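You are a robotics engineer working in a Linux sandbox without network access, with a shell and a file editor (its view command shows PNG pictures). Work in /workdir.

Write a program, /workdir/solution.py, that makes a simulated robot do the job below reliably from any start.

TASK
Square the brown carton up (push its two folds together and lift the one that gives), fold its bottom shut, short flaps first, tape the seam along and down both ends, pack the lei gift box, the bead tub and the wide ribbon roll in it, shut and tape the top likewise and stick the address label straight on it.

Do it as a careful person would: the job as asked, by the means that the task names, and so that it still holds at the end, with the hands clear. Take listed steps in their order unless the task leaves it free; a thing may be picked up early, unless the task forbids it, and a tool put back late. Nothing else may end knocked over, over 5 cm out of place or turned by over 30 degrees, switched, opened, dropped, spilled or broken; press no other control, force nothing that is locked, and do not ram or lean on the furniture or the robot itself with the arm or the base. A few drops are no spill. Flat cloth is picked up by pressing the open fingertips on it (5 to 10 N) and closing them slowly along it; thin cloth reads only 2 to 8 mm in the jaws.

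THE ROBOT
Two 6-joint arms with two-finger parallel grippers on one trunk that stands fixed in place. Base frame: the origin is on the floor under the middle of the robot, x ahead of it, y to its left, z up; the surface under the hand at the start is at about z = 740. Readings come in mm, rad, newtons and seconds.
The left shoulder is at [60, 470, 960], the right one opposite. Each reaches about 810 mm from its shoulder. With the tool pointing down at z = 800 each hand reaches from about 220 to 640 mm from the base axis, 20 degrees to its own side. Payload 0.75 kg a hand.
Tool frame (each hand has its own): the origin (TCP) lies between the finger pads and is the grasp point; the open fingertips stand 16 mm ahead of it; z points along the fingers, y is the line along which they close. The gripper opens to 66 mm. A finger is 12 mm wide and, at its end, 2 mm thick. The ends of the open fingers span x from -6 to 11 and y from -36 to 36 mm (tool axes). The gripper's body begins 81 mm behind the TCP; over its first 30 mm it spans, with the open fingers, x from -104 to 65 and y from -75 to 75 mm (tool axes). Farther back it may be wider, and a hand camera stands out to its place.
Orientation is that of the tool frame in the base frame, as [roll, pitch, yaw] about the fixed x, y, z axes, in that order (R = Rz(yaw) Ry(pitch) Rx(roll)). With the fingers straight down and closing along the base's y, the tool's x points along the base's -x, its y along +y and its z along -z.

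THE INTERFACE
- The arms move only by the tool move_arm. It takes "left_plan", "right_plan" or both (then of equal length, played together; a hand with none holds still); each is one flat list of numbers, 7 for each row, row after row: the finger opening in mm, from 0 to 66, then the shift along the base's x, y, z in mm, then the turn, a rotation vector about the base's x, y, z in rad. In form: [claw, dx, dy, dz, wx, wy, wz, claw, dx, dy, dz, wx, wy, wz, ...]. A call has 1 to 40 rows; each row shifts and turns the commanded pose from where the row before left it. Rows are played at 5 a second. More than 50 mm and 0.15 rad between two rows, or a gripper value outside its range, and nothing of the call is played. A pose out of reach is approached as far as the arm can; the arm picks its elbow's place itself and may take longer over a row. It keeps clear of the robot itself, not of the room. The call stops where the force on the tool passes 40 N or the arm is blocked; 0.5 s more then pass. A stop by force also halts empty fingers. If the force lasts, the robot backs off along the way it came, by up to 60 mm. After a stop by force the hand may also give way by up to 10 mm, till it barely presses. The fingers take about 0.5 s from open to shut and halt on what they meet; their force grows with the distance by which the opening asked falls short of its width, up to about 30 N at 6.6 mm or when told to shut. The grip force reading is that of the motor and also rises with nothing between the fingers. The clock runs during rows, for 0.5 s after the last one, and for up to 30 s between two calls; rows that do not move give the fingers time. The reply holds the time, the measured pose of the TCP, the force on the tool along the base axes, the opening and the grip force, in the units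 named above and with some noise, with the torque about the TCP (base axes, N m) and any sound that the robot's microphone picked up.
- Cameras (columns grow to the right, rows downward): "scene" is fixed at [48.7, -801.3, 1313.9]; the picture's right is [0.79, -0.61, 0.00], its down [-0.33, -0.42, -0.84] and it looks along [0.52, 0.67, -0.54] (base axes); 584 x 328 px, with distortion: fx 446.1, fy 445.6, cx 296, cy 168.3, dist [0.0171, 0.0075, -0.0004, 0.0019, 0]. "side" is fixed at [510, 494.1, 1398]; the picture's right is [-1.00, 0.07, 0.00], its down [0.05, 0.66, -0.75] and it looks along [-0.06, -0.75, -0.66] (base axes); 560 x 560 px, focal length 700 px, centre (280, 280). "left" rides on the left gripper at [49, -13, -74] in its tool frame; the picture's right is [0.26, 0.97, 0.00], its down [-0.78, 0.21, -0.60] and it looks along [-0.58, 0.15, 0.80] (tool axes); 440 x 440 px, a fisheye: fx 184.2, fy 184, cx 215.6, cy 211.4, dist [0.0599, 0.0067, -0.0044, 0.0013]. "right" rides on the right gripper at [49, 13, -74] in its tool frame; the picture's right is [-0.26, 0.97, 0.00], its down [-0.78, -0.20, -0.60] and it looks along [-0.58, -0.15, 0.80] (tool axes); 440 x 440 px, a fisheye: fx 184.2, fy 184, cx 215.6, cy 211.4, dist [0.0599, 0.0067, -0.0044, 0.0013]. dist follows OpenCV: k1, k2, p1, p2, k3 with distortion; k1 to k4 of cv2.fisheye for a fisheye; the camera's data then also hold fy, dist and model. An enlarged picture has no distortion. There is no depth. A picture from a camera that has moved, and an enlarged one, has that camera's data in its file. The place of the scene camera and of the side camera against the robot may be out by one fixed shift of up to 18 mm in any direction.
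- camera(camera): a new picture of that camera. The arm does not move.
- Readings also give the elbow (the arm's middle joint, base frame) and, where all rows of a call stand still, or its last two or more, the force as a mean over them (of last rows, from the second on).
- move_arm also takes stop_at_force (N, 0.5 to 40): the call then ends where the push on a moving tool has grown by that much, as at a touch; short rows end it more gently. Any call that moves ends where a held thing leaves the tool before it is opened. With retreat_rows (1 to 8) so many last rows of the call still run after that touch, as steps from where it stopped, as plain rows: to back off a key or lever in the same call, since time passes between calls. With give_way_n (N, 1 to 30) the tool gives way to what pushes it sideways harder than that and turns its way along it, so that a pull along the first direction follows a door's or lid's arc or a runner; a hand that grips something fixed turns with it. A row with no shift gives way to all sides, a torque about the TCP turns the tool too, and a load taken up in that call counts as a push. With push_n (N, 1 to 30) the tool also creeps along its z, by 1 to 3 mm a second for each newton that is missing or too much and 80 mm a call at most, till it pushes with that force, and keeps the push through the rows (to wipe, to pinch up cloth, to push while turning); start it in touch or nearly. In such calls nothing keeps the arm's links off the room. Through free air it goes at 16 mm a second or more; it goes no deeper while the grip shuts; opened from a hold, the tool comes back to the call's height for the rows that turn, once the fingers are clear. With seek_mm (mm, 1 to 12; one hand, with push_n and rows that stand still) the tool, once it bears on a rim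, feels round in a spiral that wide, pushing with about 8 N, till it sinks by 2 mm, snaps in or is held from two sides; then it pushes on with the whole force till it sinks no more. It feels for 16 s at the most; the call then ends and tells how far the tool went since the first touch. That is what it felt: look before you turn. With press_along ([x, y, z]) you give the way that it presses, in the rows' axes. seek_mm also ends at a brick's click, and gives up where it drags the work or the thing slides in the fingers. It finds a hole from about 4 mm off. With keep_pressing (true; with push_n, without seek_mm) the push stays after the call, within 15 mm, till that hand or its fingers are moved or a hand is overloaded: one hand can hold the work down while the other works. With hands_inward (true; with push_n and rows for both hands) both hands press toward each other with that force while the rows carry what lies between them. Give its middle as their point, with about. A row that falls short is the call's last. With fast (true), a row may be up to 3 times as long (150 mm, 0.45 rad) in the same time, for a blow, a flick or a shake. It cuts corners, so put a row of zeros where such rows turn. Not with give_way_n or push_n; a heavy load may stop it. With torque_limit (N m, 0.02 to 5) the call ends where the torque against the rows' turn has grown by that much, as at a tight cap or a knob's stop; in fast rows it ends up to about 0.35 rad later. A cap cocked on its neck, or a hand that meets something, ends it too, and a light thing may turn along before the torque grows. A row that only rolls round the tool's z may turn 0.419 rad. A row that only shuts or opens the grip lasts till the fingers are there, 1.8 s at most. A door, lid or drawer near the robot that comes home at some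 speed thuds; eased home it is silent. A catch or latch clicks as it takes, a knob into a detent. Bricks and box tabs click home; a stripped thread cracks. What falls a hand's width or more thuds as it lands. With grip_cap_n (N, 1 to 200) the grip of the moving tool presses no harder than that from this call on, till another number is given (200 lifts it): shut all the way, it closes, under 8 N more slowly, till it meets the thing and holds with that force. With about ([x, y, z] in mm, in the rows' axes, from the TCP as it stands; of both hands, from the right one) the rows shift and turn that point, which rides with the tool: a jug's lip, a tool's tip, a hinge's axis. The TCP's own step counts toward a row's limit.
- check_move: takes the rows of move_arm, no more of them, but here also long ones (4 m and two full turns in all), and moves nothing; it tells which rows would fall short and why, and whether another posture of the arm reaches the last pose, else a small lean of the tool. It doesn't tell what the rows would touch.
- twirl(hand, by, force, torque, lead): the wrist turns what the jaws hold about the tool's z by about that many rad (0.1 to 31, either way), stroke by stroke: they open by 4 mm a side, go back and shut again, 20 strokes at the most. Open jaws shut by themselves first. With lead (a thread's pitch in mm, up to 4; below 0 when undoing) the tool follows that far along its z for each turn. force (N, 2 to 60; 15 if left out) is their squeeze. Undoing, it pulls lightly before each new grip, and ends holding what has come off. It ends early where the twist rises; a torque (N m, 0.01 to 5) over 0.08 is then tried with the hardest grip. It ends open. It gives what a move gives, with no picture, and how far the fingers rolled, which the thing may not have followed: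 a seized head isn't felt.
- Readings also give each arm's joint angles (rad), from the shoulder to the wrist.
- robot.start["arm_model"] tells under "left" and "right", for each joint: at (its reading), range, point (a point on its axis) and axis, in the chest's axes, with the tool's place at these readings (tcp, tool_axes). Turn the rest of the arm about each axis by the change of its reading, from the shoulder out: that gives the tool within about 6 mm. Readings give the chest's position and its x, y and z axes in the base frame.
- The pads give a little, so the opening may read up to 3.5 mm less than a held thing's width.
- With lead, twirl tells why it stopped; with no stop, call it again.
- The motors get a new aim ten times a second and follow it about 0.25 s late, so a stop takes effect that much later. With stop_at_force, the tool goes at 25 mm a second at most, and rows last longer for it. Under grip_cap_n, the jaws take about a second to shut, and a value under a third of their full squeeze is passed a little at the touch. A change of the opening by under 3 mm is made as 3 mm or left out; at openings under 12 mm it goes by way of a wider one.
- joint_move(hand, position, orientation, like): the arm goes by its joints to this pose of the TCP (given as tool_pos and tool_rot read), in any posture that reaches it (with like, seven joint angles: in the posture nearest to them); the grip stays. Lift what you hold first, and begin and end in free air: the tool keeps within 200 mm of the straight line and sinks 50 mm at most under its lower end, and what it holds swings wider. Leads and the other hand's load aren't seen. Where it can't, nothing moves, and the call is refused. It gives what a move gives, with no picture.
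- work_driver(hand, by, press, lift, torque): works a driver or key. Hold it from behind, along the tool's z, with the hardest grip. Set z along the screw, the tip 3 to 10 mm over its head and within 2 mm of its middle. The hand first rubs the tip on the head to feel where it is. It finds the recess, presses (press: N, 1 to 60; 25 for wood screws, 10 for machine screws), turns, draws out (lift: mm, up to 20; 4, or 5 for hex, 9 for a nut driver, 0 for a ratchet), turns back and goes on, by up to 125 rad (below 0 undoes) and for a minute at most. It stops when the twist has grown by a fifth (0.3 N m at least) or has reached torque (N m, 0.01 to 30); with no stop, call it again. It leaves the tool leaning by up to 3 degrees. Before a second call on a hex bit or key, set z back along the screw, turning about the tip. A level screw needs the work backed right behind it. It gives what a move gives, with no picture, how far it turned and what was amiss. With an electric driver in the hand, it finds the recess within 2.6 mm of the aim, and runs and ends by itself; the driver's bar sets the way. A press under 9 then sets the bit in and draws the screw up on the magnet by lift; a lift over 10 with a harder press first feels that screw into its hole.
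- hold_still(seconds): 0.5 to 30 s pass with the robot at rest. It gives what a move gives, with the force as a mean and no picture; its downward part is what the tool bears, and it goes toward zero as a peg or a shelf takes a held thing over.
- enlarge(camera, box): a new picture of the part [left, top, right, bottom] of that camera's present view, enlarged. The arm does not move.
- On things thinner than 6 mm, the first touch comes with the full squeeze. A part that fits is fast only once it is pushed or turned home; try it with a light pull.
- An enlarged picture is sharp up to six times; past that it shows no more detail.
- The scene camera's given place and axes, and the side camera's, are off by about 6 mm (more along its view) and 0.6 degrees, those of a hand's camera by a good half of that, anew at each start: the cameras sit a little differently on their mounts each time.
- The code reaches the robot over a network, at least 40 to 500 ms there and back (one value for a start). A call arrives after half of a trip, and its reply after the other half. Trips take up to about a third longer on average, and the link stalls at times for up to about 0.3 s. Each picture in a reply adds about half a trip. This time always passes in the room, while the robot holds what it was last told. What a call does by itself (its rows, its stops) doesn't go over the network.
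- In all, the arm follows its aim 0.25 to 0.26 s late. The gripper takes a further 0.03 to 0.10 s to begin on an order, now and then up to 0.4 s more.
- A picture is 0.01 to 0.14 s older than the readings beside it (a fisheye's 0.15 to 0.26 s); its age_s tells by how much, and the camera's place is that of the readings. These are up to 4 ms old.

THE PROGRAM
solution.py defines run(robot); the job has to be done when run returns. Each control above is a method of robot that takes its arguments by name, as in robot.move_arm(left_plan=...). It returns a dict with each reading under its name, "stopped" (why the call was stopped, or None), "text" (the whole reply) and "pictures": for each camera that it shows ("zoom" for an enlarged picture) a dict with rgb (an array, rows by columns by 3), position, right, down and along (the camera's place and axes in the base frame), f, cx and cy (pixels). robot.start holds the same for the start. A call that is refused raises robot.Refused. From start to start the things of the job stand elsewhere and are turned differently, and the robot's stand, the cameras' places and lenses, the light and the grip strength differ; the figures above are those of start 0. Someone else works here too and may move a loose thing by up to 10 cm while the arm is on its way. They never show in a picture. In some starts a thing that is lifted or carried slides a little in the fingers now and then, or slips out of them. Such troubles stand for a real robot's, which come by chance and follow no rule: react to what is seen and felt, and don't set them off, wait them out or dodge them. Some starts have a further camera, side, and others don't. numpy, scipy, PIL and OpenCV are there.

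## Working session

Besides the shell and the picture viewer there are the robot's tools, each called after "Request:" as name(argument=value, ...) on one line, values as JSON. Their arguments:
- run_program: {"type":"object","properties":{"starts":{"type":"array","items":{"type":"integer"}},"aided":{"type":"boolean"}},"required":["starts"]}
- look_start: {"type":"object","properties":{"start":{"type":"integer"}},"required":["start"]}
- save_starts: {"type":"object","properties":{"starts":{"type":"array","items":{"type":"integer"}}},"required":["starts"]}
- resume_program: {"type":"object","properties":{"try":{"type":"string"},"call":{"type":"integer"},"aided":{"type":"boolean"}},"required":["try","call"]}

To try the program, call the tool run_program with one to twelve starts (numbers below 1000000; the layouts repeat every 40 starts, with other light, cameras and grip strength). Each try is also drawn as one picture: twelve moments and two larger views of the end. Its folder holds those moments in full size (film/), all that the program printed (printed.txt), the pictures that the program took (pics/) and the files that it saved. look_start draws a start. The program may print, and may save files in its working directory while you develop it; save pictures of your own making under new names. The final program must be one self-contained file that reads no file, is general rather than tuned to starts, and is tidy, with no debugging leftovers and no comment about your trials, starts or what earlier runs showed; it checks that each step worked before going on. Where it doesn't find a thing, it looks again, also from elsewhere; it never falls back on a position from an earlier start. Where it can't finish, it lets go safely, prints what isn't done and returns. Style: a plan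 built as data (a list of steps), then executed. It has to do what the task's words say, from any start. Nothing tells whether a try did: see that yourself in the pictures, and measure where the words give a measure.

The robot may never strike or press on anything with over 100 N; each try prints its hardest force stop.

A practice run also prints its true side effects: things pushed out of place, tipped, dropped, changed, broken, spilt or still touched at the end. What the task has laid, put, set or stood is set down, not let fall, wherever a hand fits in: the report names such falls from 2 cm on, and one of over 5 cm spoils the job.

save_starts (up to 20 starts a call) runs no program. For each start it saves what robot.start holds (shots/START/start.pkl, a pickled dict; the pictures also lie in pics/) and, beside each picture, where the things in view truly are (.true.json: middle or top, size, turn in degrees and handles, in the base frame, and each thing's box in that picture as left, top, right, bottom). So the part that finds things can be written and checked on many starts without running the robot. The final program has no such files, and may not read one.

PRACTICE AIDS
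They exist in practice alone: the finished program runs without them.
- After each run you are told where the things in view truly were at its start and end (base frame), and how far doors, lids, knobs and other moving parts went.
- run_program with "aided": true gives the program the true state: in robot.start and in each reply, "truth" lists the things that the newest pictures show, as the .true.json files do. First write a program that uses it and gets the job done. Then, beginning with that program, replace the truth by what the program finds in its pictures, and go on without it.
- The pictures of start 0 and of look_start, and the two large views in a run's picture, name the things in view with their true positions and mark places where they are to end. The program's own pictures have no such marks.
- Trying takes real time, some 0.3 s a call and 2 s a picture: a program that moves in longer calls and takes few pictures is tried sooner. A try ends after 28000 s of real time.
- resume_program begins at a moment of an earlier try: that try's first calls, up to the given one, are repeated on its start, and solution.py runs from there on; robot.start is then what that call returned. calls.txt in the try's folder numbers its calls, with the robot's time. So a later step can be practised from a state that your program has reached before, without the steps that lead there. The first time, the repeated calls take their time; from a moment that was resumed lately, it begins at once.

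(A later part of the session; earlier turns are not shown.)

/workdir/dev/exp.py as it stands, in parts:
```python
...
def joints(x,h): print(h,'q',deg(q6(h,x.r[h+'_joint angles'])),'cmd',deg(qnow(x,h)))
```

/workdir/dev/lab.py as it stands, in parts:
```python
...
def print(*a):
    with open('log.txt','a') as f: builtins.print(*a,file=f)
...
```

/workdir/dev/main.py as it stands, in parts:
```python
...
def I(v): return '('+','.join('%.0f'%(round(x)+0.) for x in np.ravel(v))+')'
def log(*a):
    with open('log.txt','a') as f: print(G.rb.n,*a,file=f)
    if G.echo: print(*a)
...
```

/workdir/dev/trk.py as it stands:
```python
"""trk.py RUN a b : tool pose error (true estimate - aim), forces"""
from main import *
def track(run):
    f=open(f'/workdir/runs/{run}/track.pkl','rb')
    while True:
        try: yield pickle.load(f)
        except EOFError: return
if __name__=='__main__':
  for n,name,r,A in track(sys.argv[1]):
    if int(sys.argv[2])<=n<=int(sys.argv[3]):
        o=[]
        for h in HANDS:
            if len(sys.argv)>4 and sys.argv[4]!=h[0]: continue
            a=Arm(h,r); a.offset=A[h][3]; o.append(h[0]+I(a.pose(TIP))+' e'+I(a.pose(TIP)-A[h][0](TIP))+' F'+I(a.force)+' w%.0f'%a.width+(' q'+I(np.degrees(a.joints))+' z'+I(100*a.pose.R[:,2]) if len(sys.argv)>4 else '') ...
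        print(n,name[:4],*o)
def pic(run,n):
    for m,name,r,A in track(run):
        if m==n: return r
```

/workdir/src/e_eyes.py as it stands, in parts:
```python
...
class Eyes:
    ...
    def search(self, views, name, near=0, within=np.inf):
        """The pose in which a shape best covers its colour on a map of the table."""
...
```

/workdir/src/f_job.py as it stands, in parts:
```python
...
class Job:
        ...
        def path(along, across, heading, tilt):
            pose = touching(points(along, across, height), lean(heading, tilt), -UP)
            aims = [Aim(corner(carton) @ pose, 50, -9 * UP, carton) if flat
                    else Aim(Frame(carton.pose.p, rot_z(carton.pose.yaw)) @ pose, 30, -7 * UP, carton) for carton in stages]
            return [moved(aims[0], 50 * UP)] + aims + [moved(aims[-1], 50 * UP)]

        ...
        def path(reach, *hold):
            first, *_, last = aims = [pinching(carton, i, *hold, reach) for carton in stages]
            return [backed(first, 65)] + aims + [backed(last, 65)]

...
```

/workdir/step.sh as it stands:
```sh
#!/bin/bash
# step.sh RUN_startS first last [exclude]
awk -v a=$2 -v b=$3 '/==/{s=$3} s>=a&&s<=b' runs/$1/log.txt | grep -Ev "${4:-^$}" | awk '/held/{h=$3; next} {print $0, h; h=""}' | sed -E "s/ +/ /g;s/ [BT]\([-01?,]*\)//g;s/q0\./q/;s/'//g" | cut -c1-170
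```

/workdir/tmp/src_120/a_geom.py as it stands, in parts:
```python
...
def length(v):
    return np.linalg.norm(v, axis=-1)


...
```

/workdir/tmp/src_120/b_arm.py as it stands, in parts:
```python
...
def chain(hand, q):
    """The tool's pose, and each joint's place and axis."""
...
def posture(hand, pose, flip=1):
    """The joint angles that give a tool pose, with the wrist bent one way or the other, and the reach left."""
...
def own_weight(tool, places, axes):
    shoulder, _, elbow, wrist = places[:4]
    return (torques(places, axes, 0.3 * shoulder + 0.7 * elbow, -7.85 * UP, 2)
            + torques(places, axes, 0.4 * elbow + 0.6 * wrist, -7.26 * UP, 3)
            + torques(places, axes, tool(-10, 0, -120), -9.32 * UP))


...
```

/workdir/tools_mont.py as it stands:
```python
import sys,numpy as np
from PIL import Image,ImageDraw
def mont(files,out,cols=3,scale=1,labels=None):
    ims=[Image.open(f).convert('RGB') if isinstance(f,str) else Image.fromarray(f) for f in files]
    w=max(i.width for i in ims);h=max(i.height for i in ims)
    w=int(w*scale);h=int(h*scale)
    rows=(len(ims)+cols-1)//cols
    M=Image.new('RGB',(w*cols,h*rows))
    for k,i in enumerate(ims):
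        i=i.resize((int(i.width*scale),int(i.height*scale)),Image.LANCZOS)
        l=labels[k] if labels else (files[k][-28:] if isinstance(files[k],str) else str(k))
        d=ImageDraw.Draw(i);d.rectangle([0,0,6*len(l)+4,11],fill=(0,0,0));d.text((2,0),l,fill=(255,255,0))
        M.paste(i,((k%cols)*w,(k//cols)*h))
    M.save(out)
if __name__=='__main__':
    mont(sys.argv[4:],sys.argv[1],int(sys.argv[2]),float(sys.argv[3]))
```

```bash
cd /workdir && sed -n 380,386p runs/120_start3/calls.txt | cut -c1-400; python3 dev/trk.py 120_start12 358 368 r; python3 dev/trk.py 120_start13 652 658 r;  python3 dev/trk.py 120_start2 718 726 r; python3 dev/trk.py 119_start8 300 330 r | grep -B3 -m1 "w0"; for s in 0 1 6 7 9; do grep -E " gun \(" runs/120_start$s/log.txt | tail -4 | head -2; done
```

```text
380 788.9 s move_arm
381 794.4 s move_arm
382 796.7 s move_arm
383 804.6 s move_arm
384 805.6 s move_arm
385 805.8 s enlarge
386 807.1 s hold_still
358 move r(327,-58,1116) e(2,-2,-2) F(0,-3,4) w22 q(67,5,79,-26,68,28) z(59,25,-77)
359 hold r(327,-58,1116) e(1,-1,-2) F(0,-4,3) w22 q(67,5,79,-26,68,28) z(59,25,-77)
362 hold r(327,-58,1116) e(109,-139,71) F(0,-3,3) w22 q(67,5,79,-26,68,28) z(59,25,-77)
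363 move r(297,-72,1183) e(2,0,-5) F(1,0,-5) w22 q(71,4,67,-25,81,25) z(59,24,-77)
364 move r(296,-72,1185) e(1,0,-3) F(2,2,-6) w22 q(71,4,67,-26,82,25) z(59,24,-77)
365 move r(296,-72,1187) e(1,-1,-2) F(0,1,-5) w22 q(71,3,67,-26,82,25) z(59,24,-77)
366 move r(471,-704,944) e(3,-2,5) F(1,-1,0) w0 q(-31,23,77,4,78,146) z(1,0,-100)
367 move r(470,-704,944) e(2,-2,5) F(-2,2,-1) w0 q(-31,23,77,4,78,146) z(1,0,-100)
653 move r(251,68,1006) e(-2,4,-3) F(-1,2,-7) w25 q(91,48,49,-70,96,30) z(94,-10,-32)
654 move r(251,68,1008) e(-2,4,-1) F(0,5,-5) w25 q(91,48,49,-70,96,30) z(94,-10,-32)
655 move r(264,53,1082) e(-1,4,-3) F(0,7,-3) w24 q(84,31,52,-47,86,34) z(75,11,-65)
656 move r(574,-473,1111) e(85,222,172) F(0,0,0) w0 q(5,17,58,-15,85,108) z(37,-24,-90)
657 move r(573,-473,1111) e(85,222,172) F(-4,0,-3) w0 q(5,17,58,-15,85,108) z(37,-24,-90)
718 move r(421,-696,750) e(1,2,1) F(1,-1,1) w60 q(-33,33,102,1,44,146) z(0,0,-100)
719 move r(420,-697,748) e(0,1,-1) F(0,0,2) w22 q(-33,33,102,1,44,147) z(0,0,-100)
720 move r(420,-696,935) e(0,2,-4) F(1,0,-7) w22 q(-33,16,90,1,75,147) z(-1,1,-100)
721 move r(421,-696,936) e(0,2,-3) F(1,-1,-7) w22 q(-33,15,90,1,75,147) z(-1,1,-100)
722 hold r(421,-696,937) e(0,2,-2) F(1,0,-6) w22 q(-33,15,90,1,75,147) z(-1,1,-100)
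724 move r(558,-506,887) e(-41,-73,12) F(-2,1,1) w0 q(-22,40,73,45,84,13) z(9,71,-70)
725 move r(558,-505,887) e(-41,-73,12) F(-1,1,0) w0 q(-22,40,73,45,84,13) z(9,71,-70)
293   gun (458,-680) (1) q0.97 err(4,-3,0,1,0)
681   gun (457,-682) (1) q0.97 err(4,-4,0,1,0)
317   gun (445,-680) (1) q0.98 err(1,-1,0,0,0)
712   gun (444,-684) (-1) q0.98 err(1,-1,0,-1,0)
325   gun (446,-682) (1) q0.98 err(-5,0,0,1,0)
712   gun (449,-682) (0) q0.97 err(-5,0,0,0,0)
374   gun (455,-682) (1) q0.98 err(-7,-3,0,0,0)
786   gun (461,-681) (0) q0.97 err(-7,-3,0,-1,0)
305   gun (419,-680) (-1) q0.98 err(-2,0,0,0,0)
699   gun (420,-680) (-1) q0.98 err(-1,0,0,0,0)
```

View /workdir/runs/120_start3/film.png

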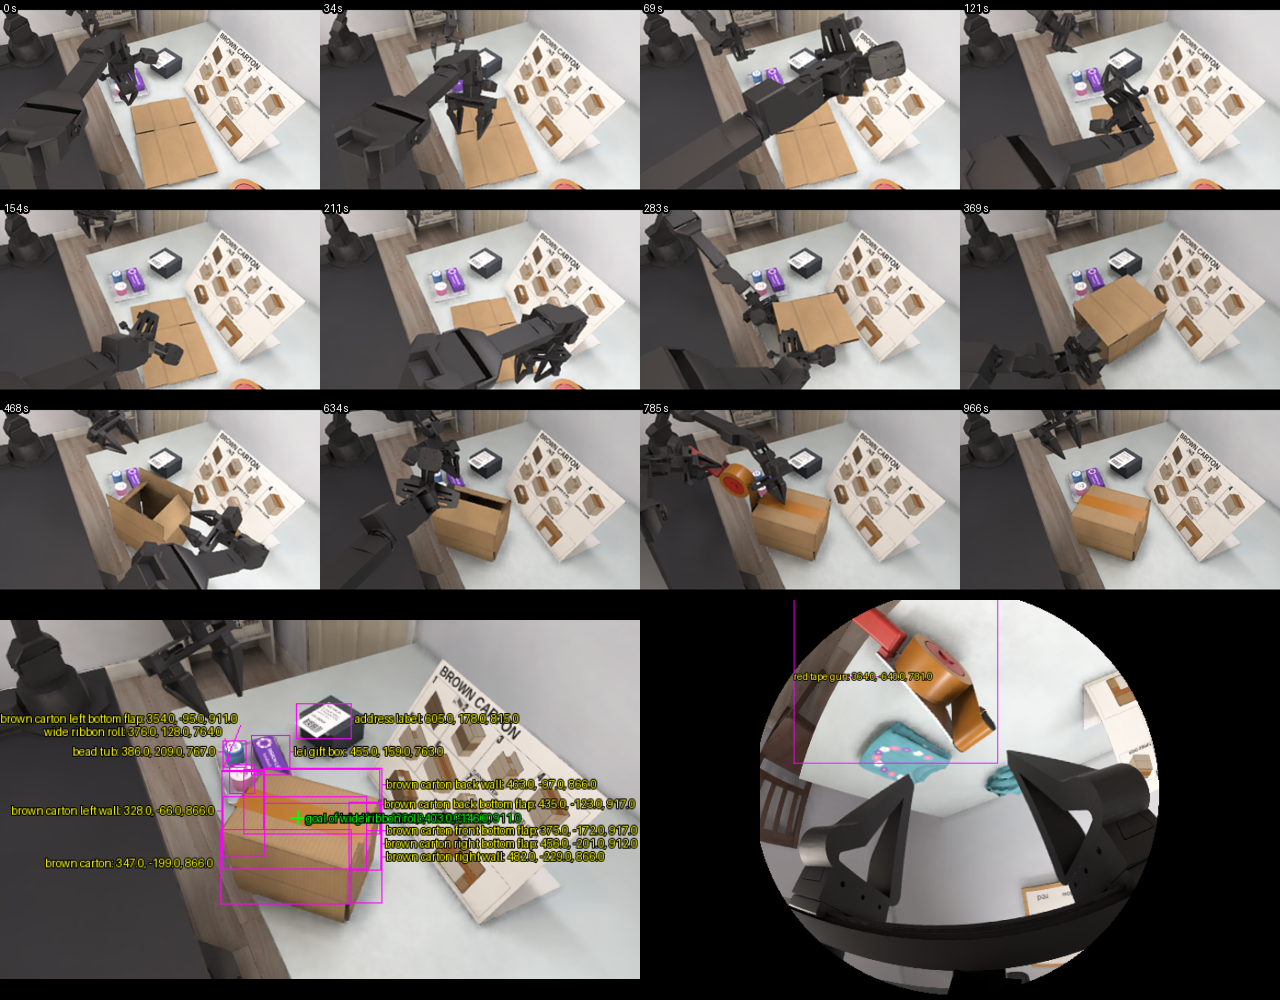

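```bash
cd /workdir && for s in 12 5; do echo "#$s"; ./step.sh 120_start$s 7 7 "see|spot|plac" | awk '/TROUBLE/{n++} n<3' | cut -c1-110 | tail -22; done; echo '#4'; ./step.sh 120_start4 7 7 "see|spot|plac" | cut -c1-110| grep -v -E "roll \((1[0-9][0-9]|93|60|-20|-65)"; echo '#13'; ./step.sh 120_start13 7 7 "see|spot|plac" | cut -c1-110 | grep -B5 TROUBLE
```

```text
#12
322 roll (125,30) (2,7,12) (-1,3,3) (0,0,0) (133,15,147)
325 roll (125,44) (1,-3,3) (-1,4,1) (-2,0,0) (131,15,149)
328 roll (126,72) (-1,-3,-1) (-1,5,3) (-3,0,0) (131,15,149)
331 roll (93,72) (15,-8,-11) (-1,3,2) (-3,0,0) (125,30,150)
334 roll (93,72) (2,0,-4) (2,1,2) (-3,0,0) (124,31,148)
337 roll (93,64) (3,1,-1) (3,0,1) (-3,0,0) (123,41,147)
340 roll (60,64) (2,-1,0) (-1,1,1) (-3,0,1) (124,43,147)
343 roll (30,64) (0,1,-1) (-1,0,1) (-3,0,1) (124,43,146)
350 appr (380,-149,-50) a91 (90,90,90,90) q92 err(-4,0,0,1) a(90) B(90,92,90,92) 
354 roll (-20,64) (0,-1,0) (-1,0,1) (-3,0,1) (124,42,147)
357 roll (-65,64) (-10,0,2) (0,0,1) (-3,0,2) (128,35,149)
360 roll (-103,64) (0,1,1) (-2,-1,1) (-3,0,1) (129,34,148)
382 gun (344,-628) (172) q08 err(-19,3,-12,-2,90) a
385 gun (343,-624) (168) q29 err(-20,7,-12,-6,90) 
388 gun (342,-624) (168) q33 err(-21,7,-12,-6,90) 
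402 gun (343,-624) (169) q06 err(-20,7,-12,-5,90) 
405 gun (343,-622) (166) q30 err(-20,9,-12,-8,90) 
408 gun (343,-623) (167) q33 err(-20,8,-12,-7,90) 
422 gun (346,-627) (170) q08 err(-17,4,-12,-4,90) 
425 gun (345,-625) (168) q29 err(-18,6,-12,-6,90) 
428 gun (345,-626) (168) q33 err(-18,5,-12,-6,90) 
429 ABORT 
#5
312 roll (139,12) (0,1,38) (5,5,14) (0,0,0) (136,33,134)
315 roll (125,12) (8,2,38) (5,5,14) (0,0,0) (136,33,134)
318 roll (125,30) (7,4,39) (5,7,14) (-8,0,0) (137,31,133)
321 roll (125,44) (8,1,40) (5,9,14) (-15,0,0) (139,32,133)
324 roll (126,72) (-1,-3,38) (5,9,14) (-23,0,0) (139,31,133)
327 roll (126,72) (1,-2,39) (5,6,14) (-23,0,0) (138,31,133)
330 roll (126,72) (0,-2,38) (6,5,14) (-23,0,0) (137,31,132)
333 roll (126,72) (2,1,41) (7,5,14) (-23,0,0) (139,30,133)
336 roll (93,72) (-30,6,52) (7,5,14) (-23,0,0) (138,23,133)
339 roll (93,72) (-26,9,62) (-10,9,14) (-23,0,0) (145,9,133)
342 roll (93,72) (-6,3,54) (-14,11,14) (-23,0,0) (145,7,132)
345 roll (93,72) (-5,1,50) (-14,13,14) (-23,0,0) (147,8,131)
348 roll (93,64) (-6,7,65) (-14,11,14) (-23,0,0) (147,6,132)
348 TROUBLE the roller is not on the carton [tape:828, roll:796] 
353 near from right [recover, lay_gun_down] {carton: (17, 87)} 
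356 STOP stopped in row 2 (right hand): the force on the tool passed its limit at 48 N (the readings are from 
357 TROUBLE a move ended early: stopped in row 2 (right hand): the force on the tool passed its limit at 48 N 
372 appr (360,-111,-46) a88 (90,90,90,90) q97 err(-4,5,0,0) a(87) B(53,90,53,92) 
386 gun (520,-692) (-4) q93 err(0,9,0,1,0) 
389 gun (521,-693) (-4) q95 err(1,8,0,1,0) 
412 gun (523,-699) (-5) q95 err(1,8,0,0,0) a
428 STOP stopped in row 5 (right hand): the force on the tool passed its limit at 42 N (the readings are from 
#4
302 == 7 tape the bottom t696 09:38 
305 gun (418,-682) (1) q95 err(-6,-6,0,0,0) 
325 gun (411,-697) (7) q95 err(-5,-4,0,0,0) a
328 gun (410,-699) (6) q95 err(-6,-6,0,-1,0) 
343 appr (370,-172,-52) a90 (51,94,53,91) q97 err(1,-5,0,-1) a(90) B(52,93,53,93) T(2,?,?,1) (132,32,140)
371 roll (30,64) (-2,2,1) (0,3,1) (-1,0,2) (136,38,139)
378 appr (365,-169,-51) a90 (90,90,90,90) q94 err(-4,-5,0,0) a(90) B(90,94,91,94) T(2,?,?,1) 
388 roll (-103,64) (-3,0,-2) (-3,3,1) (-1,0,2) (137,34,134)
391 roll (-133,68) (8,4,1) (-5,1,1) (-1,0,3) (137,34,134)
394 roll (-133,68) (4,2,1) (2,4,1) (-1,0,3) (138,34,133)
397 roll (-133,40) (-4,0,1) (4,4,2) (-1,0,3) (138,34,133)
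404 appr (373,-171,-49) a90 (90,90,90,90) q97 err(5,-10,0,2) a(90) B(90,94,91,94) T(2,?,?,1) 
406 TROUBLE a move ended early: {left: row 1 (row 1: the arm would meet the other arm; short by 3.0 mm and 0.0
411 TROUBLE a move ended early: {right: row 2 (row 2: the arm is stretched; short by 11.0 mm and 0.0 rad)} [re
416 TROUBLE a move ended early: {right: row 1 (row 1: the arm is stretched; short by 7.0 mm and 0.0 rad)} [rec
422 STOP stopped in row 8 (right hand): the arm was blocked; the commanded pose is now the measured one 
423 TROUBLE a move ended early: stopped in row 8 (right hand): the arm was blocked; the commanded pose is now 
424 ABORT 
#13
403 roll (-133,68) (8,-1,-1) (1,0,3) (-1,0,-1) (142,32,134)
406 roll (-133,68) (3,0,1) (6,0,1) (-1,0,-1) (142,33,134)
409 roll (-133,40) (-5,3,2) (7,-1,2) (-1,0,-1) (142,32,133)
416 appr (412,-132,-46) a86 (90,90,90,90) q97 err(2,4,0,0) a(88) B(90,93,90,93) T(2,?,?,0) 
420 roll (-125,40) (6,19,25) (4,1,4) (-1,0,-1) (148,68,109)
420 TROUBLE the gun has slid in the fingers [tape:828, roll:794] 
--
522 roll (-133,68) (5,1,2) (5,0,0) (1,0,2) (133,32,138)
525 roll (-133,40) (-5,1,5) (9,1,2) (1,0,2) (133,32,138)
528 roll (-133,40) (0,2,1) (6,2,5) (1,0,2) (134,33,136)
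535 appr (411,-134,-49) a86 (90,90,90,90) q97 err(-2,9,0,0) a(88) B(90,93,90,92) 
539 roll (-125,40) (9,8,26) (5,2,4) (1,0,2) (136,66,122)
540 TROUBLE a move ended early: {right: row 1 (row 1: the arm would meet the other arm; short by 11.0 mm and 0
```

```bash
cd /workdir && grep -B8 -m1 " 312 \|^312 " runs/120_start5/log.txt | cut -c1-150; python3 dev/trk.py 120_start5 292 316 r; echo; python3 dev/trk.py 120_start4 395 424 ; echo; python3 dev/trk.py 120_start13 405 420; ls runs/120_start5/p*.png runs/120_start13/p0[45]*.png runs/120_start4/p04*.png
```

```text
295    held (145,34,134) q0.94 err(0,10,-2)(0,10,-1)
299   appr (404,-145,-45) a88 (54,94,56,92) q0.94 err(-4,7,0,-1) a(88) B(51,90,53,92) T(2,?,?,0)
303    held (138,34,133) q0.94 err(0,11,1)(-1,9,2)
303    roll (139,12) (-1,-2,19) (0,0,0) (0,0,0)
306    held (137,34,134) q0.94 err(0,10,2)(-1,9,3)
306    roll (139,12) (2,2,27) (2,1,14) (0,0,0)
309    held (136,33,135) q0.94 err(0,9,2)(-1,8,4)
309    roll (139,12) (0,0,39) (3,4,14) (0,0,0)
312    held (136,33,134) q0.94 err(0,8,3)(0,8,4)
292 move r(459,-695,934) e(-2,-1,-5) F(1,-1,-6) w22 q(-29,22,80,-5,79,148) z(-1,1,-100)
293 move r(459,-695,935) e(-2,-1,-4) F(2,-1,-6) w22 q(-29,22,80,-5,79,149) z(-1,1,-100)
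294 hold r(459,-696,935) e(-2,-1,-4) F(2,-1,-6) w22 q(-29,22,80,-5,79,149) z(-1,1,-100)
296 move r(650,-360,950) e(0,-3,-1) F(-7,0,-4) w22 q(-7,59,34,59,94,-26) z(5,90,-43)
297 move r(650,-359,950) e(0,-2,-1) F(-4,1,-3) w22 q(-7,59,34,59,94,-26) z(5,90,-43)
298 hold r(650,-359,950) e(0,-2,-2) F(-5,1,-4) w22 q(-7,59,34,59,94,-26) z(5,90,-43)
300 move r(650,-359,951) e(0,-2,-1) F(-8,2,-4) w22 q(-7,60,34,59,94,-26) z(5,90,-43)
301 move r(642,-350,914) e(-1,-1,-31) F(24,-3,-10) w22 q(-6,59,41,59,91,-30) z(3,90,-42)
302 hold r(642,-350,915) e(-1,0,-31) F(23,-3,-10) w22 q(-6,59,41,59,91,-30) z(3,90,-42)
304 move r(637,-349,909) e(-2,1,-47) F(28,-4,-13) w22 q(-6,59,43,59,91,-30) z(2,91,-42)
305 hold r(637,-350,907) e(-2,0,-50) F(3,0,-3) w22 q(-6,59,43,58,91,-31) z(2,90,-43)
307 move r(638,-351,893) e(-2,-1,-65) F(-8,2,-3) w22 q(-6,61,42,58,91,-30) z(1,90,-43)
308 hold r(639,-351,893) e(-2,-1,-65) F(-8,1,-3) w22 q(-6,61,42,58,91,-30) z(1,90,-43)
310 move r(639,-350,893) e(-2,0,-65) F(-3,1,-4) w22 q(-6,61,42,58,91,-31) z(1,90,-43)
311 hold r(639,-350,893) e(-2,0,-65) F(-3,1,-4) w22 q(-6,61,42,58,91,-30) z(1,90,-43)
313 move r(625,-334,890) e(-6,6,-67) F(10,-4,-6) w22 q(-5,58,49,58,89,-33) z(-1,90,-43)
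314 hold r(625,-334,891) e(-7,6,-67) F(8,-4,-6) w22 q(-5,58,49,58,89,-33) z(-1,90,-43)
316 move r(620,-331,908) e(-7,2,-67) F(11,-5,-6) w22 q(-5,55,51,59,89,-32) z(-1,90,-43)

395 move l(382,-102,923) e(1,2,1) F(5,-7,20) w0 r(216,71,1003) e(0,0,-4) F(0,2,-3) w22
396 hold l(382,-102,923) e(1,2,1) F(5,-7,21) w0 r(216,71,1003) e(0,0,-4) F(0,2,-4) w22
399 move l(384,-103,968) e(3,1,8) F(-2,2,-1) w12 r(216,71,1002) e(-1,0,-5) F(0,1,-4) w22
400 move l(355,-152,968) e(2,0,8) F(1,0,1) w0 r(216,71,1001) e(-1,0,-6) F(-1,1,-4) w22
401 move l(350,-153,955) e(-2,0,-6) F(-3,6,-2) w0 r(216,71,1001) e(-1,0,-6) F(0,0,-4) w22
402 move l(352,-151,953) e(0,1,-7) F(-3,5,-1) w0 r(216,71,1001) e(-1,0,-6) F(0,0,-3) w22
403 hold l(352,-151,953) e(0,1,-7) F(-3,6,-1) w0 r(216,71,1001) e(-1,0,-6) F(0,0,-4) w22
405 move l(350,-152,924) e(-2,0,1) F(7,-10,27) w0 r(215,71,1001) e(-1,0,-6) F(0,-1,-3) w22
406 move l(350,-152,924) e(-2,0,1) F(6,-10,29) w0 r(215,67,1003) e(-5,1,-5) F(-4,13,-5) w22
408 hold l(350,-152,924) e(0,0,0) F(7,-10,29) w0 r(215,67,1004) e(0,0,0) F(-4,13,-5) w22
409 move l(344,-117,1005) e(-1,0,10) F(5,-6,0) w0 r(231,62,1004) e(60,-13,-37) F(0,10,-5) w22
410 move l(370,333,996) e(1,2,12) F(3,-2,0) w66 r(231,62,1005) e(59,-13,-36) F(0,7,-4) w22
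411 move l(369,333,996) e(1,2,12) F(3,-1,0) w66 r(189,66,1079) e(-183,786,140) F(0,-5,-5) w22
413 hold l(369,333,996) e(1,3,12) F(3,-1,0) w66 r(190,65,1080) e(1,0,1) F(0,-4,-4) w22
414 move l(368,337,1093) e(0,4,13) F(-3,0,-2) w66 r(190,65,1080) e(9,-2,-8) F(0,-2,-4) w22
415 move l(369,333,997) e(1,3,13) F(0,0,2) w66 r(190,65,1080) e(9,-2,-8) F(1,-1,-4) w22
416 move l(369,333,997) e(1,3,13) F(0,-1,1) w66 r(190,62,1086) e(-182,782,147) F(0,0,-4) w22
418 hold l(369,333,996) e(1,3,12) F(0,0,1) w66 r(190,62,1086) e(0,0,0) F(0,0,-4) w22
419 move l(366,336,1095) e(-1,2,14) F(-2,0,-2) w66 r(190,62,1087) e(9,-2,-8) F(0,-1,-4) w22
420 move l(370,332,997) e(1,2,13) F(0,1,1) w66 r(190,61,1087) e(9,-2,-7) F(0,0,-4) w22
421 move l(368,331,995) e(0,1,11) F(0,-1,0) w66 r(535,-671,1024) e(164,49,85) F(5,-3,0) w22
422 move l(368,332,995) e(0,1,11) F(0,1,-1) w66 r(472,-788,965) e(101,-68,26) F(4,-4,-1) w22
423 move l(370,331,989) e(2,0,5) F(-1,1,1) w66 r(472,-788,965) e(101,-68,26) F(4,-3,-2) w22

405 hold l(432,-70,922) e(1,1,0) F(0,-2,19) w0 r(231,83,1042) e(-8,4,-2) F(0,9,-4) w22
407 move l(432,-70,922) e(1,1,-1) F(5,-6,20) w0 r(229,85,998) e(-3,1,-5) F(0,-7,-4) w22
408 hold l(432,-70,922) e(1,1,-1) F(4,-5,21) w0 r(229,85,998) e(-3,1,-5) F(0,-6,-4) w22
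411 move l(433,-69,963) e(2,2,2) F(1,-1,-2) w12 r(228,85,998) e(-5,1,-5) F(0,-5,-4) w22
412 move l(401,-119,970) e(4,0,10) F(1,-2,0) w0 r(228,86,998) e(-5,1,-5) F(0,-4,-3) w22
413 move l(395,-118,962) e(-1,1,2) F(0,0,1) w0 r(228,86,997) e(-5,1,-5) F(0,-3,-4) w22
414 move l(396,-118,958) e(0,1,-3) F(-4,6,-1) w0 r(228,86,997) e(-5,1,-5) F(0,-3,-4) w22
415 hold l(396,-118,956) e(-1,0,-5) F(-4,6,-1) w0 r(228,86,997) e(-5,1,-5) F(0,-3,-4) w22
417 move l(395,-118,921) e(-2,0,-1) F(5,-6,27) w0 r(228,86,997) e(-4,1,-5) F(0,-3,-3) w22
418 move l(395,-118,921) e(-2,1,-1) F(9,-12,27) w0 r(251,75,1000) e(14,-7,-4) F(-1,11,-6) w25
419 hold l(395,-118,921) e(-2,1,-1) F(9,-12,26) w0 r(251,75,1000) e(14,-8,-4) F(-2,10,-5) w25
runs/120_start13/p0410.png
runs/120_start13/p0421.png
runs/120_start13/p0502.png
runs/120_start13/p0529.png
runs/120_start13/p0541.png
runs/120_start4/p0407.png
runs/120_start4/p0412.png
runs/120_start4/p0417.png
runs/120_start4/p0424.png
runs/120_start5/p0144.png
runs/120_start5/p0159.png
runs/120_start5/p0164.png
runs/120_start5/p0196.png
runs/120_start5/p0214.png
runs/120_start5/p0230.png
runs/120_start5/p0257.png
runs/120_start5/p0275.png
runs/120_start5/p0349.png
runs/120_start5/p0358.png
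runs/120_start5/p0397.png
runs/120_start5/p0420.png
runs/120_start5/p0430.png
```

```bash
cd /workdir && cat > tmp/t4.py <<'E'
import sys; sys.path.insert(0,'/workdir/dev')
from trk import *
for n,name,r,A in track(sys.argv[1]):
    if int(sys.argv[2])<=n<=int(sys.argv[3]):
        h='right'; a=Arm(h,r); aim,push,grip,off,cmd,_=A[h]; q,sp=posture(h,aim); qc,spc=posture(h,cmd)
        print(n,'aim',I(aim.p),I(np.degrees(q)),I(sp),'cmd',I(cmd.p),I(np.degrees(qc)),I(spc),'read',I(a.reading.p),I(np.degrees(a.joints)),[k for k in r if not k.startswith(('left_','right_','chest'))])
print(np.degrees(off))
E
python3 tmp/t4.py 120_start5 296 313; python3 tmp/t4.py 120_start4 406 423; python3 tmp/t4.py 120_start12 355 358; python3 tools_mont.py tmp/m.png 3 0.8 runs/120_start13/p0410.png runs/120_start13/p0421.png runs/120_start13/p0541.png
```

```text
296 aim (651,-371,959) (-8,58,35,64,92,-25) (13) cmd (647,-367,958) (-7,58,34,60,94,-26) (11) read (646,-372,941) (-7,59,34,59,94,-26) ['stopped', 'time', "right joints allow a turn about the tool's z of", 'pictures']
297 aim (651,-371,959) (-8,58,35,64,92,-25) (13) cmd (647,-367,958) (-7,58,34,60,94,-26) (11) read (646,-371,940) (-7,59,34,59,94,-26) ['stopped', 'time', "left joints allow a turn about the tool's z of", 'pictures']
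298 aim (651,-371,959) (-8,58,35,64,92,-25) (13) cmd (647,-367,958) (-7,58,34,60,94,-26) (11) read (646,-371,940) (-7,59,34,59,94,-26) ['stopped', 'time', 'pictures']
300 aim (651,-371,959) (-8,58,35,64,92,-25) (13) cmd (647,-367,958) (-7,58,34,60,94,-26) (11) read (646,-371,941) (-7,60,34,59,94,-26) ['stopped', 'time', "left joints allow a turn about the tool's z of", 'pictures']
301 aim (644,-363,953) (-7,55,43,64,90,-29) (23) cmd (639,-360,967) (-6,53,42,60,91,-29) (21) read (636,-362,905) (-6,59,41,59,91,-30) ['stopped', 'time', "left joints allow a turn about the tool's z of", "right joints allow a turn about the tool's z of", 'pictures']
302 aim (644,-363,953) (-7,55,43,64,90,-29) (23) cmd (639,-360,967) (-6,53,42,60,91,-29) (21) read (636,-362,906) (-6,59,41,59,91,-30) ['stopped', 'time', 'pictures']
304 aim (640,-364,964) (-7,54,44,64,90,-28) (25) cmd (634,-360,978) (-6,52,43,60,91,-29) (23) read (632,-361,900) (-6,59,43,59,91,-30) ['stopped', 'time', "left joints allow a turn about the tool's z of", "right joints allow a turn about the tool's z of", 'pictures']
305 aim (640,-364,964) (-7,54,44,64,90,-28) (25) cmd (634,-360,978) (-6,52,43,60,91,-29) (23) read (632,-362,898) (-6,59,43,58,91,-31) ['stopped', 'time', 'pictures']
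307 aim (642,-364,965) (-7,54,43,64,90,-28) (23) cmd (637,-361,964) (-6,54,41,60,92,-28) (20) read (632,-363,884) (-6,61,42,58,91,-30) ['stopped', 'time', "left joints allow a turn about the tool's z of", "right joints allow a turn about the tool's z of", 'pictures']
308 aim (642,-364,965) (-7,54,43,64,90,-28) (23) cmd (637,-361,964) (-6,54,41,60,92,-28) (20) read (632,-363,884) (-6,61,42,58,91,-30) ['stopped', 'time', 'pictures']
310 aim (642,-364,966) (-7,54,43,64,90,-28) (23) cmd (637,-361,967) (-6,54,41,60,92,-28) (20) read (632,-363,884) (-6,61,42,58,91,-31) ['stopped', 'time', "left joints allow a turn about the tool's z of", "right joints allow a turn about the tool's z of", 'pictures']
311 aim (642,-364,966) (-7,54,43,64,90,-28) (23) cmd (637,-361,967) (-6,54,41,60,92,-28) (20) read (632,-363,884) (-6,61,42,58,91,-30) ['stopped', 'time', 'pictures']
313 aim (632,-354,965) (-6,51,50,64,88,-30) (34) cmd (617,-325,975) (-3,49,48,60,90,-29) (32) read (618,-346,882) (-5,58,49,58,89,-33) ['stopped', 'time', "left joints allow a turn about the tool's z of", "right joints allow a turn about the tool's z of", 'pictures']
[-1.1 -0.6  1.1  5.5 -1.   0.9]
406 aim (205,71,1012) (95,53,42,-73,102,23) (22) cmd (236,57,1010) (91,52,42,-69,102,20) (21) read (208,70,986) (93,56,39,-67,103,22) ['stopped', 'time', 'left hand out of reach, approached as far as the arm can', "left joints allow a turn about the tool's z of", "right joints allow a turn about the tool's z of", 'heard', 'pictures']
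408 aim (200,72,1008) (95,55,39,-73,104,21) (18) cmd (222,65,1009) (92,53,40,-69,102,21) (19) read (208,70,986) (93,55,39,-67,103,22) ['stopped', 'time', 'pictures']
409 aim (157,80,1045) (99,65,12,-78,112,5) (-2) cmd (222,65,1009) (92,53,40,-69,102,21) (19) read (224,65,987) (92,55,39,-67,103,21) ['stopped', 'time', "left joints allow a turn about the tool's z of", 'pictures']
410 aim (157,80,1045) (99,65,12,-78,112,5) (-2) cmd (222,65,1009) (92,53,40,-69,102,21) (19) read (224,65,988) (92,55,39,-67,103,21) ['stopped', 'time', "left joints allow a turn about the tool's z of", 'pictures']
411 aim (369,-720,955) (-39,10,97,0,73,135) (163) cmd (487,-642,1012) (-19,14,81,-7,77,112) (108) read (183,74,1064) (96,58,18,-72,109,5) ['stopped', 'time', 'right hand out of reach, approached as far as the arm can', "right joints allow a turn about the tool's z of", 'pictures']
413 aim (174,70,1084) (97,58,18,-77,110,5) (1) cmd (183,73,1074) (96,57,20,-73,109,6) (2) read (184,74,1064) (96,59,17,-72,109,5) ['stopped', 'time', 'pictures']
414 aim (167,71,1092) (98,60,12,-79,112,1) (-4) cmd (183,73,1074) (96,57,20,-73,109,6) (2) read (184,74,1064) (96,59,17,-72,109,5) ['stopped', 'time', "left joints allow a turn about the tool's z of", 'pictures']
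415 aim (167,71,1092) (98,60,12,-79,112,1) (-4) cmd (183,73,1074) (96,57,20,-73,109,6) (2) read (184,74,1064) (96,59,17,-72,109,5) ['stopped', 'time', "left joints allow a turn about the tool's z of", 'pictures']
416 aim (369,-720,955) (-39,10,97,0,73,135) (163) cmd (486,-643,1018) (-19,14,81,-7,77,112) (108) read (184,71,1071) (96,59,15,-72,110,3) ['stopped', 'time', 'right hand out of reach, approached as far as the arm can', "right joints allow a turn about the tool's z of", 'pictures']
418 aim (175,66,1091) (97,59,15,-78,111,2) (0) cmd (182,70,1085) (96,57,17,-73,110,3) (1) read (184,71,1071) (96,59,15,-72,110,3) ['stopped', 'time', 'pictures']
419 aim (167,68,1099) (98,60,12,-79,112,0) (-5) cmd (182,70,1085) (96,57,17,-73,110,3) (1) read (184,71,1071) (96,59,14,-72,110,3) ['stopped', 'time', "left joints allow a turn about the tool's z of", 'pictures']
420 aim (167,68,1099) (98,60,12,-79,112,0) (-5) cmd (182,70,1085) (96,57,17,-73,110,3) (1) read (184,71,1071) (96,59,14,-72,110,3) ['stopped', 'time', "left joints allow a turn about the tool's z of", 'pictures']
421 aim (369,-720,955) (-39,10,97,0,73,135) (163) cmd (485,-643,1019) (-19,14,81,-7,77,111) (108) read (541,-669,1034) (-20,56,2,-7,127,105) ['stopped', 'time', "right joints allow a turn about the tool's z of", 'heard', 'pictures']
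422 aim (369,-720,955) (-39,10,97,0,73,135) (163) cmd (382,-718,967) (-40,9,96,6,72,136) (160) read (477,-790,978) (-39,63,2,6,127,139) ['stopped', 'time', "right joints allow a turn about the tool's z of", 'stops so far', 'stopped in row 8 (right hand)', 'pictures']
423 aim (369,-720,955) (-39,10,97,0,73,135) (163) cmd (382,-718,967) (-40,9,96,6,72,136) (160) read (477,-790,978) (-39,63,2,6,127,139) ['stopped', 'time', "left joints allow a turn about the tool's z of", 'stops so far', 'pictures']
[ 1.5 -0.5  0.4 -5.8  0.7 -0.7]
355 aim (351,-103,1130) (61,0,85,-24,63,24) (122) cmd (347,-100,1128) (60,0,85,-20,63,21) (121) read (352,-106,1128) (59,-1,86,-21,62,21) ['stopped', 'time', "left joints allow a turn about the tool's z of", "right joints allow a turn about the tool's z of", 'heard', 'pictures']
356 aim (351,-103,1130) (61,0,85,-24,63,24) (122) cmd (347,-100,1128) (60,0,85,-20,63,21) (121) read (352,-106,1128) (59,-1,86,-21,62,21) ['stopped', 'time', 'pictures']
358 aim (317,-60,1131) (69,5,78,-29,69,31) (101) cmd (314,-57,1128) (68,5,78,-26,68,28) (101) read (319,-62,1127) (67,5,79,-26,68,28) ['stopped', 'time', "left joints allow a turn about the tool's z of", "right joints allow a turn about the tool's z of", 'heard', 'pictures']
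[ 1.4  0.5 -0.3 -3.9  0.7  3.6]
```

View /workdir/tmp/m.png

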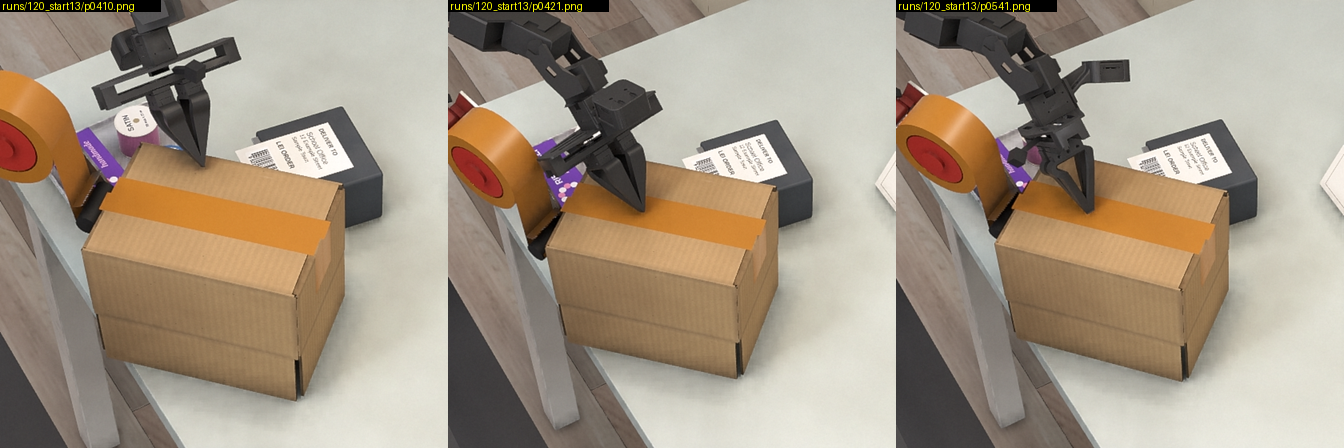

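```bash
cd /workdir && cat > tmp/t5.py <<'E'
import sys,collections; sys.path.insert(0,'/workdir/dev')
from trk import *
H=collections.Counter()
for s in (0,1,2,3,4,5,6,7,9,11,12,13):
    rows=[]
    for n,name,r,A in track(f'120_start{s}'):
        if 'heard' in r:
            H[re.sub(r'[\d.]+','#',str(r['heard']))[:90]]+=1
            if s in(3,) and n<390: print(n,str(r['heard'])[:150])
        for h in HANDS:
            a=Arm(h,r); aim,push,grip,off,cmd,c=A[h]; qc,_=posture(h,cmd,np.sign(a.joints[4]))
            w=own_weight(*chain(h,a.joints))[1]
            if name=='hold_still' and not np.any(push) and w>9000: rows.append((round(w/100)/10,h[0],n,int(length(c)>50),round(np.degrees(a.joints[1]-qc[1]),1)))
    print(s,[(float(a),b,c,d,float(e)) for a,b,c,d,e in sorted(rows)[::-1][:5]])
for k,v in H.most_common(12): print(v,k)
E
python3 tmp/t5.py
```

```text
0 [(10.6, 'l', 761, 0, 2.2), (10.5, 'l', 694, 0, 0.4), (10.4, 'r', 542, 0, -0.6), (10.4, 'l', 662, 0, 0.3), (10.3, 'l', 368, 0, 4.5)]
1 [(10.5, 'r', 556, 0, 0.8), (10.4, 'l', 784, 0, 0.2), (10.3, 'l', 726, 0, 1.4), (10.2, 'l', 761, 0, 0.8), (10.2, 'l', 693, 0, 2.4)]
2 [(10.6, 'r', 762, 1, 3.0), (10.6, 'r', 757, 1, 1.7), (10.6, 'r', 752, 1, -1.0), (10.5, 'r', 774, 0, -1.2), (10.5, 'r', 744, 0, -0.5)]
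308 rip
311 rip
314 rip
323 rip
326 rip, rip
329 rip
341 rip
344 rip
347 rip
367 rip
370 rip
383 snap
3 [(10.4, 'r', 302, 1, 0.7), (10.2, 'r', 306, 1, 2.6), (10.2, 'l', 364, 0, 1.1), (10.0, 'l', 338, 0, 1.2), (9.8, 'l', 302, 0, 2.0)]
4 [(10.3, 'l', 403, 0, -1.5), (10.2, 'r', 418, 1, 2.2), (10.2, 'r', 413, 1, 1.7), (10.2, 'r', 408, 1, 2.3), (10.2, 'l', 408, 0, -5.1)]
5 [(10.5, 'r', 298, 1, 1.1), (10.4, 'r', 311, 1, 7.7), (10.4, 'r', 308, 1, 7.4), (10.4, 'r', 305, 1, 7.6), (10.4, 'r', 302, 1, 6.0)]
6 [(10.7, 'l', 117, 0, 1.4), (10.6, 'l', 785, 0, 2.2), (10.5, 'r', 572, 0, 1.4), (10.4, 'l', 762, 0, -0.1), (10.4, 'l', 724, 0, 0.6)]
7 [(10.5, 'l', 867, 0, 0.8), (10.3, 'l', 838, 0, 0.7), (10.3, 'l', 455, 0, 3.4), (10.2, 'l', 799, 0, 0.6), (10.1, 'l', 771, 0, 2.4)]
9 [(10.4, 'l', 771, 0, 2.2), (10.3, 'l', 748, 0, 0.5), (10.2, 'l', 712, 0, 0.4), (10.2, 'l', 684, 0, 2.3), (10.2, 'l', 376, 0, 1.0)]
11 [(11.0, 'r', 496, 0, 1.4), (10.4, 'l', 128, 0, 2.2), (10.2, 'l', 363, 0, 0.2), (10.2, 'l', 195, 0, 0.4), (10.2, 'l', 154, 0, 0.6)]
12 [(10.2, 'l', 117, 0, 2.5), (10.0, 'l', 311, 0, 3.6), (9.9, 'l', 280, 0, 2.7), (9.9, 'l', 128, 0, 0.4), (9.8, 'l', 349, 0, 3.3)]
13 [(10.6, 'l', 115, 0, 0.6), (10.6, 'l', 110, 0, 0.5), (10.5, 'r', 338, 1, 1.4), (10.4, 'r', 570, 1, 0.8), (10.3, 'r', 574, 1, 2.9)]
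178 rip
18 snap
9 rip, rip
5 rip, snap, rip
1 snap, thud
```

```bash
cd /workdir && cat > tmp/t5.py <<'E'
import sys,collections,glob; sys.path.insert(0,'/workdir/dev')
from trk import *
for run in sys.argv[1:]:
  for d in sorted(glob.glob(f'/workdir/runs/{run}_*')):
    L={}
    for l in open(d+'/log.txt'):
        w=l.split()
        if len(w)>2 and w[1]=='roll': L[int(w[0])-2]=w[2]
        if len(w)>2 and w[1]=='tape': L[int(w[0])]='tape'
    out=[]; last=''
    for n,name,r,A in track(os.path.basename(d)):
        if n in L: last=(n,L[n])
        hd=str(r.get('heard',''))
        if re.search('snap|thud',hd) or ('left the tool' in str(r['stopped']) and length(A['right'][5])>50): out.append(f"{n}:{hd}{'/LEFT' if r['stopped'] else ''}@{last and last[1]}+{last and n-last[0]}")
    print(os.path.basename(d),*out,sep=' | ')
E
python3 tmp/t5.py 120 119 118 117
```

```text
120_start0 | 384:snap@(-131,4)+7 | 767:rip, snap, rip@(-125,4)+0 | 777:snap@(-131,4)+7
120_start1 | 408:snap@(-131,4)+7 | 790:rip, snap, rip@(-125,4)+0 | 800:snap@(-131,4)+7
120_start11 | 379:snap@(-131,4)+7
120_start12 | 366:snap/LEFT@(-103,64)+8
120_start13 | 424:snap@(-125,40)+6 | 546:snap@(-125,40)+9 | 656:snap, thud/LEFT@(-131,4)+7
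120_start2 | 414:snap@(-131,4)+7 | 724:/LEFT@(-131,4)+317
120_start3 | 383:snap/LEFT@(-131,4)+7
120_start4 | 310:/LEFT@+ | 421:snap@(-133,40)+26
120_start5 | 354:snap@(93,64)+8 | 395:/LEFT@(93,64)+49 | 418:/LEFT@(93,64)+72 | 422:/LEFT@(93,64)+76
120_start6 | 417:snap@(-131,4)+7 | 791:rip, snap, rip@(-125,4)+0 | 801:snap@(-131,4)+7
120_start7 | 471:snap@(-131,4)+7 | 876:rip, snap, rip@(-125,4)+0 | 886:snap@(-131,4)+7
120_start9 | 392:snap@(-131,4)+7 | 777:rip, snap, rip@(-125,4)+0 | 787:snap@(-131,4)+7
119_start0 | 394:snap@(-131,4)+7
119_start1
119_start11 | 411:snap@(-131,4)+7
119_start13
119_start2 | 365:snap@(-103,64)+8 | 468:snap@(-131,4)+7
119_start3
119_start33 | 374:snap@(-131,4)+7
119_start4 | 370:snap@(-131,4)+7
119_start5 | 419:snap@(-131,4)+7
119_start6
119_start7 | 368:snap@(-133,40)+16
119_start8 | 364:/LEFT@+
118_start6
117_start0 | 338:snap@(93,72)+0 | 344:rip, snap@(93,72)+0 | 473:snap@(-200,32)+6
117_start11 | 399:snap@(-200,32)+6 | 724:rip, snap, rip@(-125,4)+0 | 733:snap@(-200,32)+6
117_start13
117_start27 | 428:snap@(-200,32)+6 | 819:rip, snap, rip@(-125,4)+0 | 828:snap@(-200,32)+6
117_start33 | 462:snap@(-200,32)+6
117_start6 | 400:snap@(-200,32)+6 | 770:rip, snap, rip@(-125,4)+0 | 779:snap@(-200,32)+6
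```

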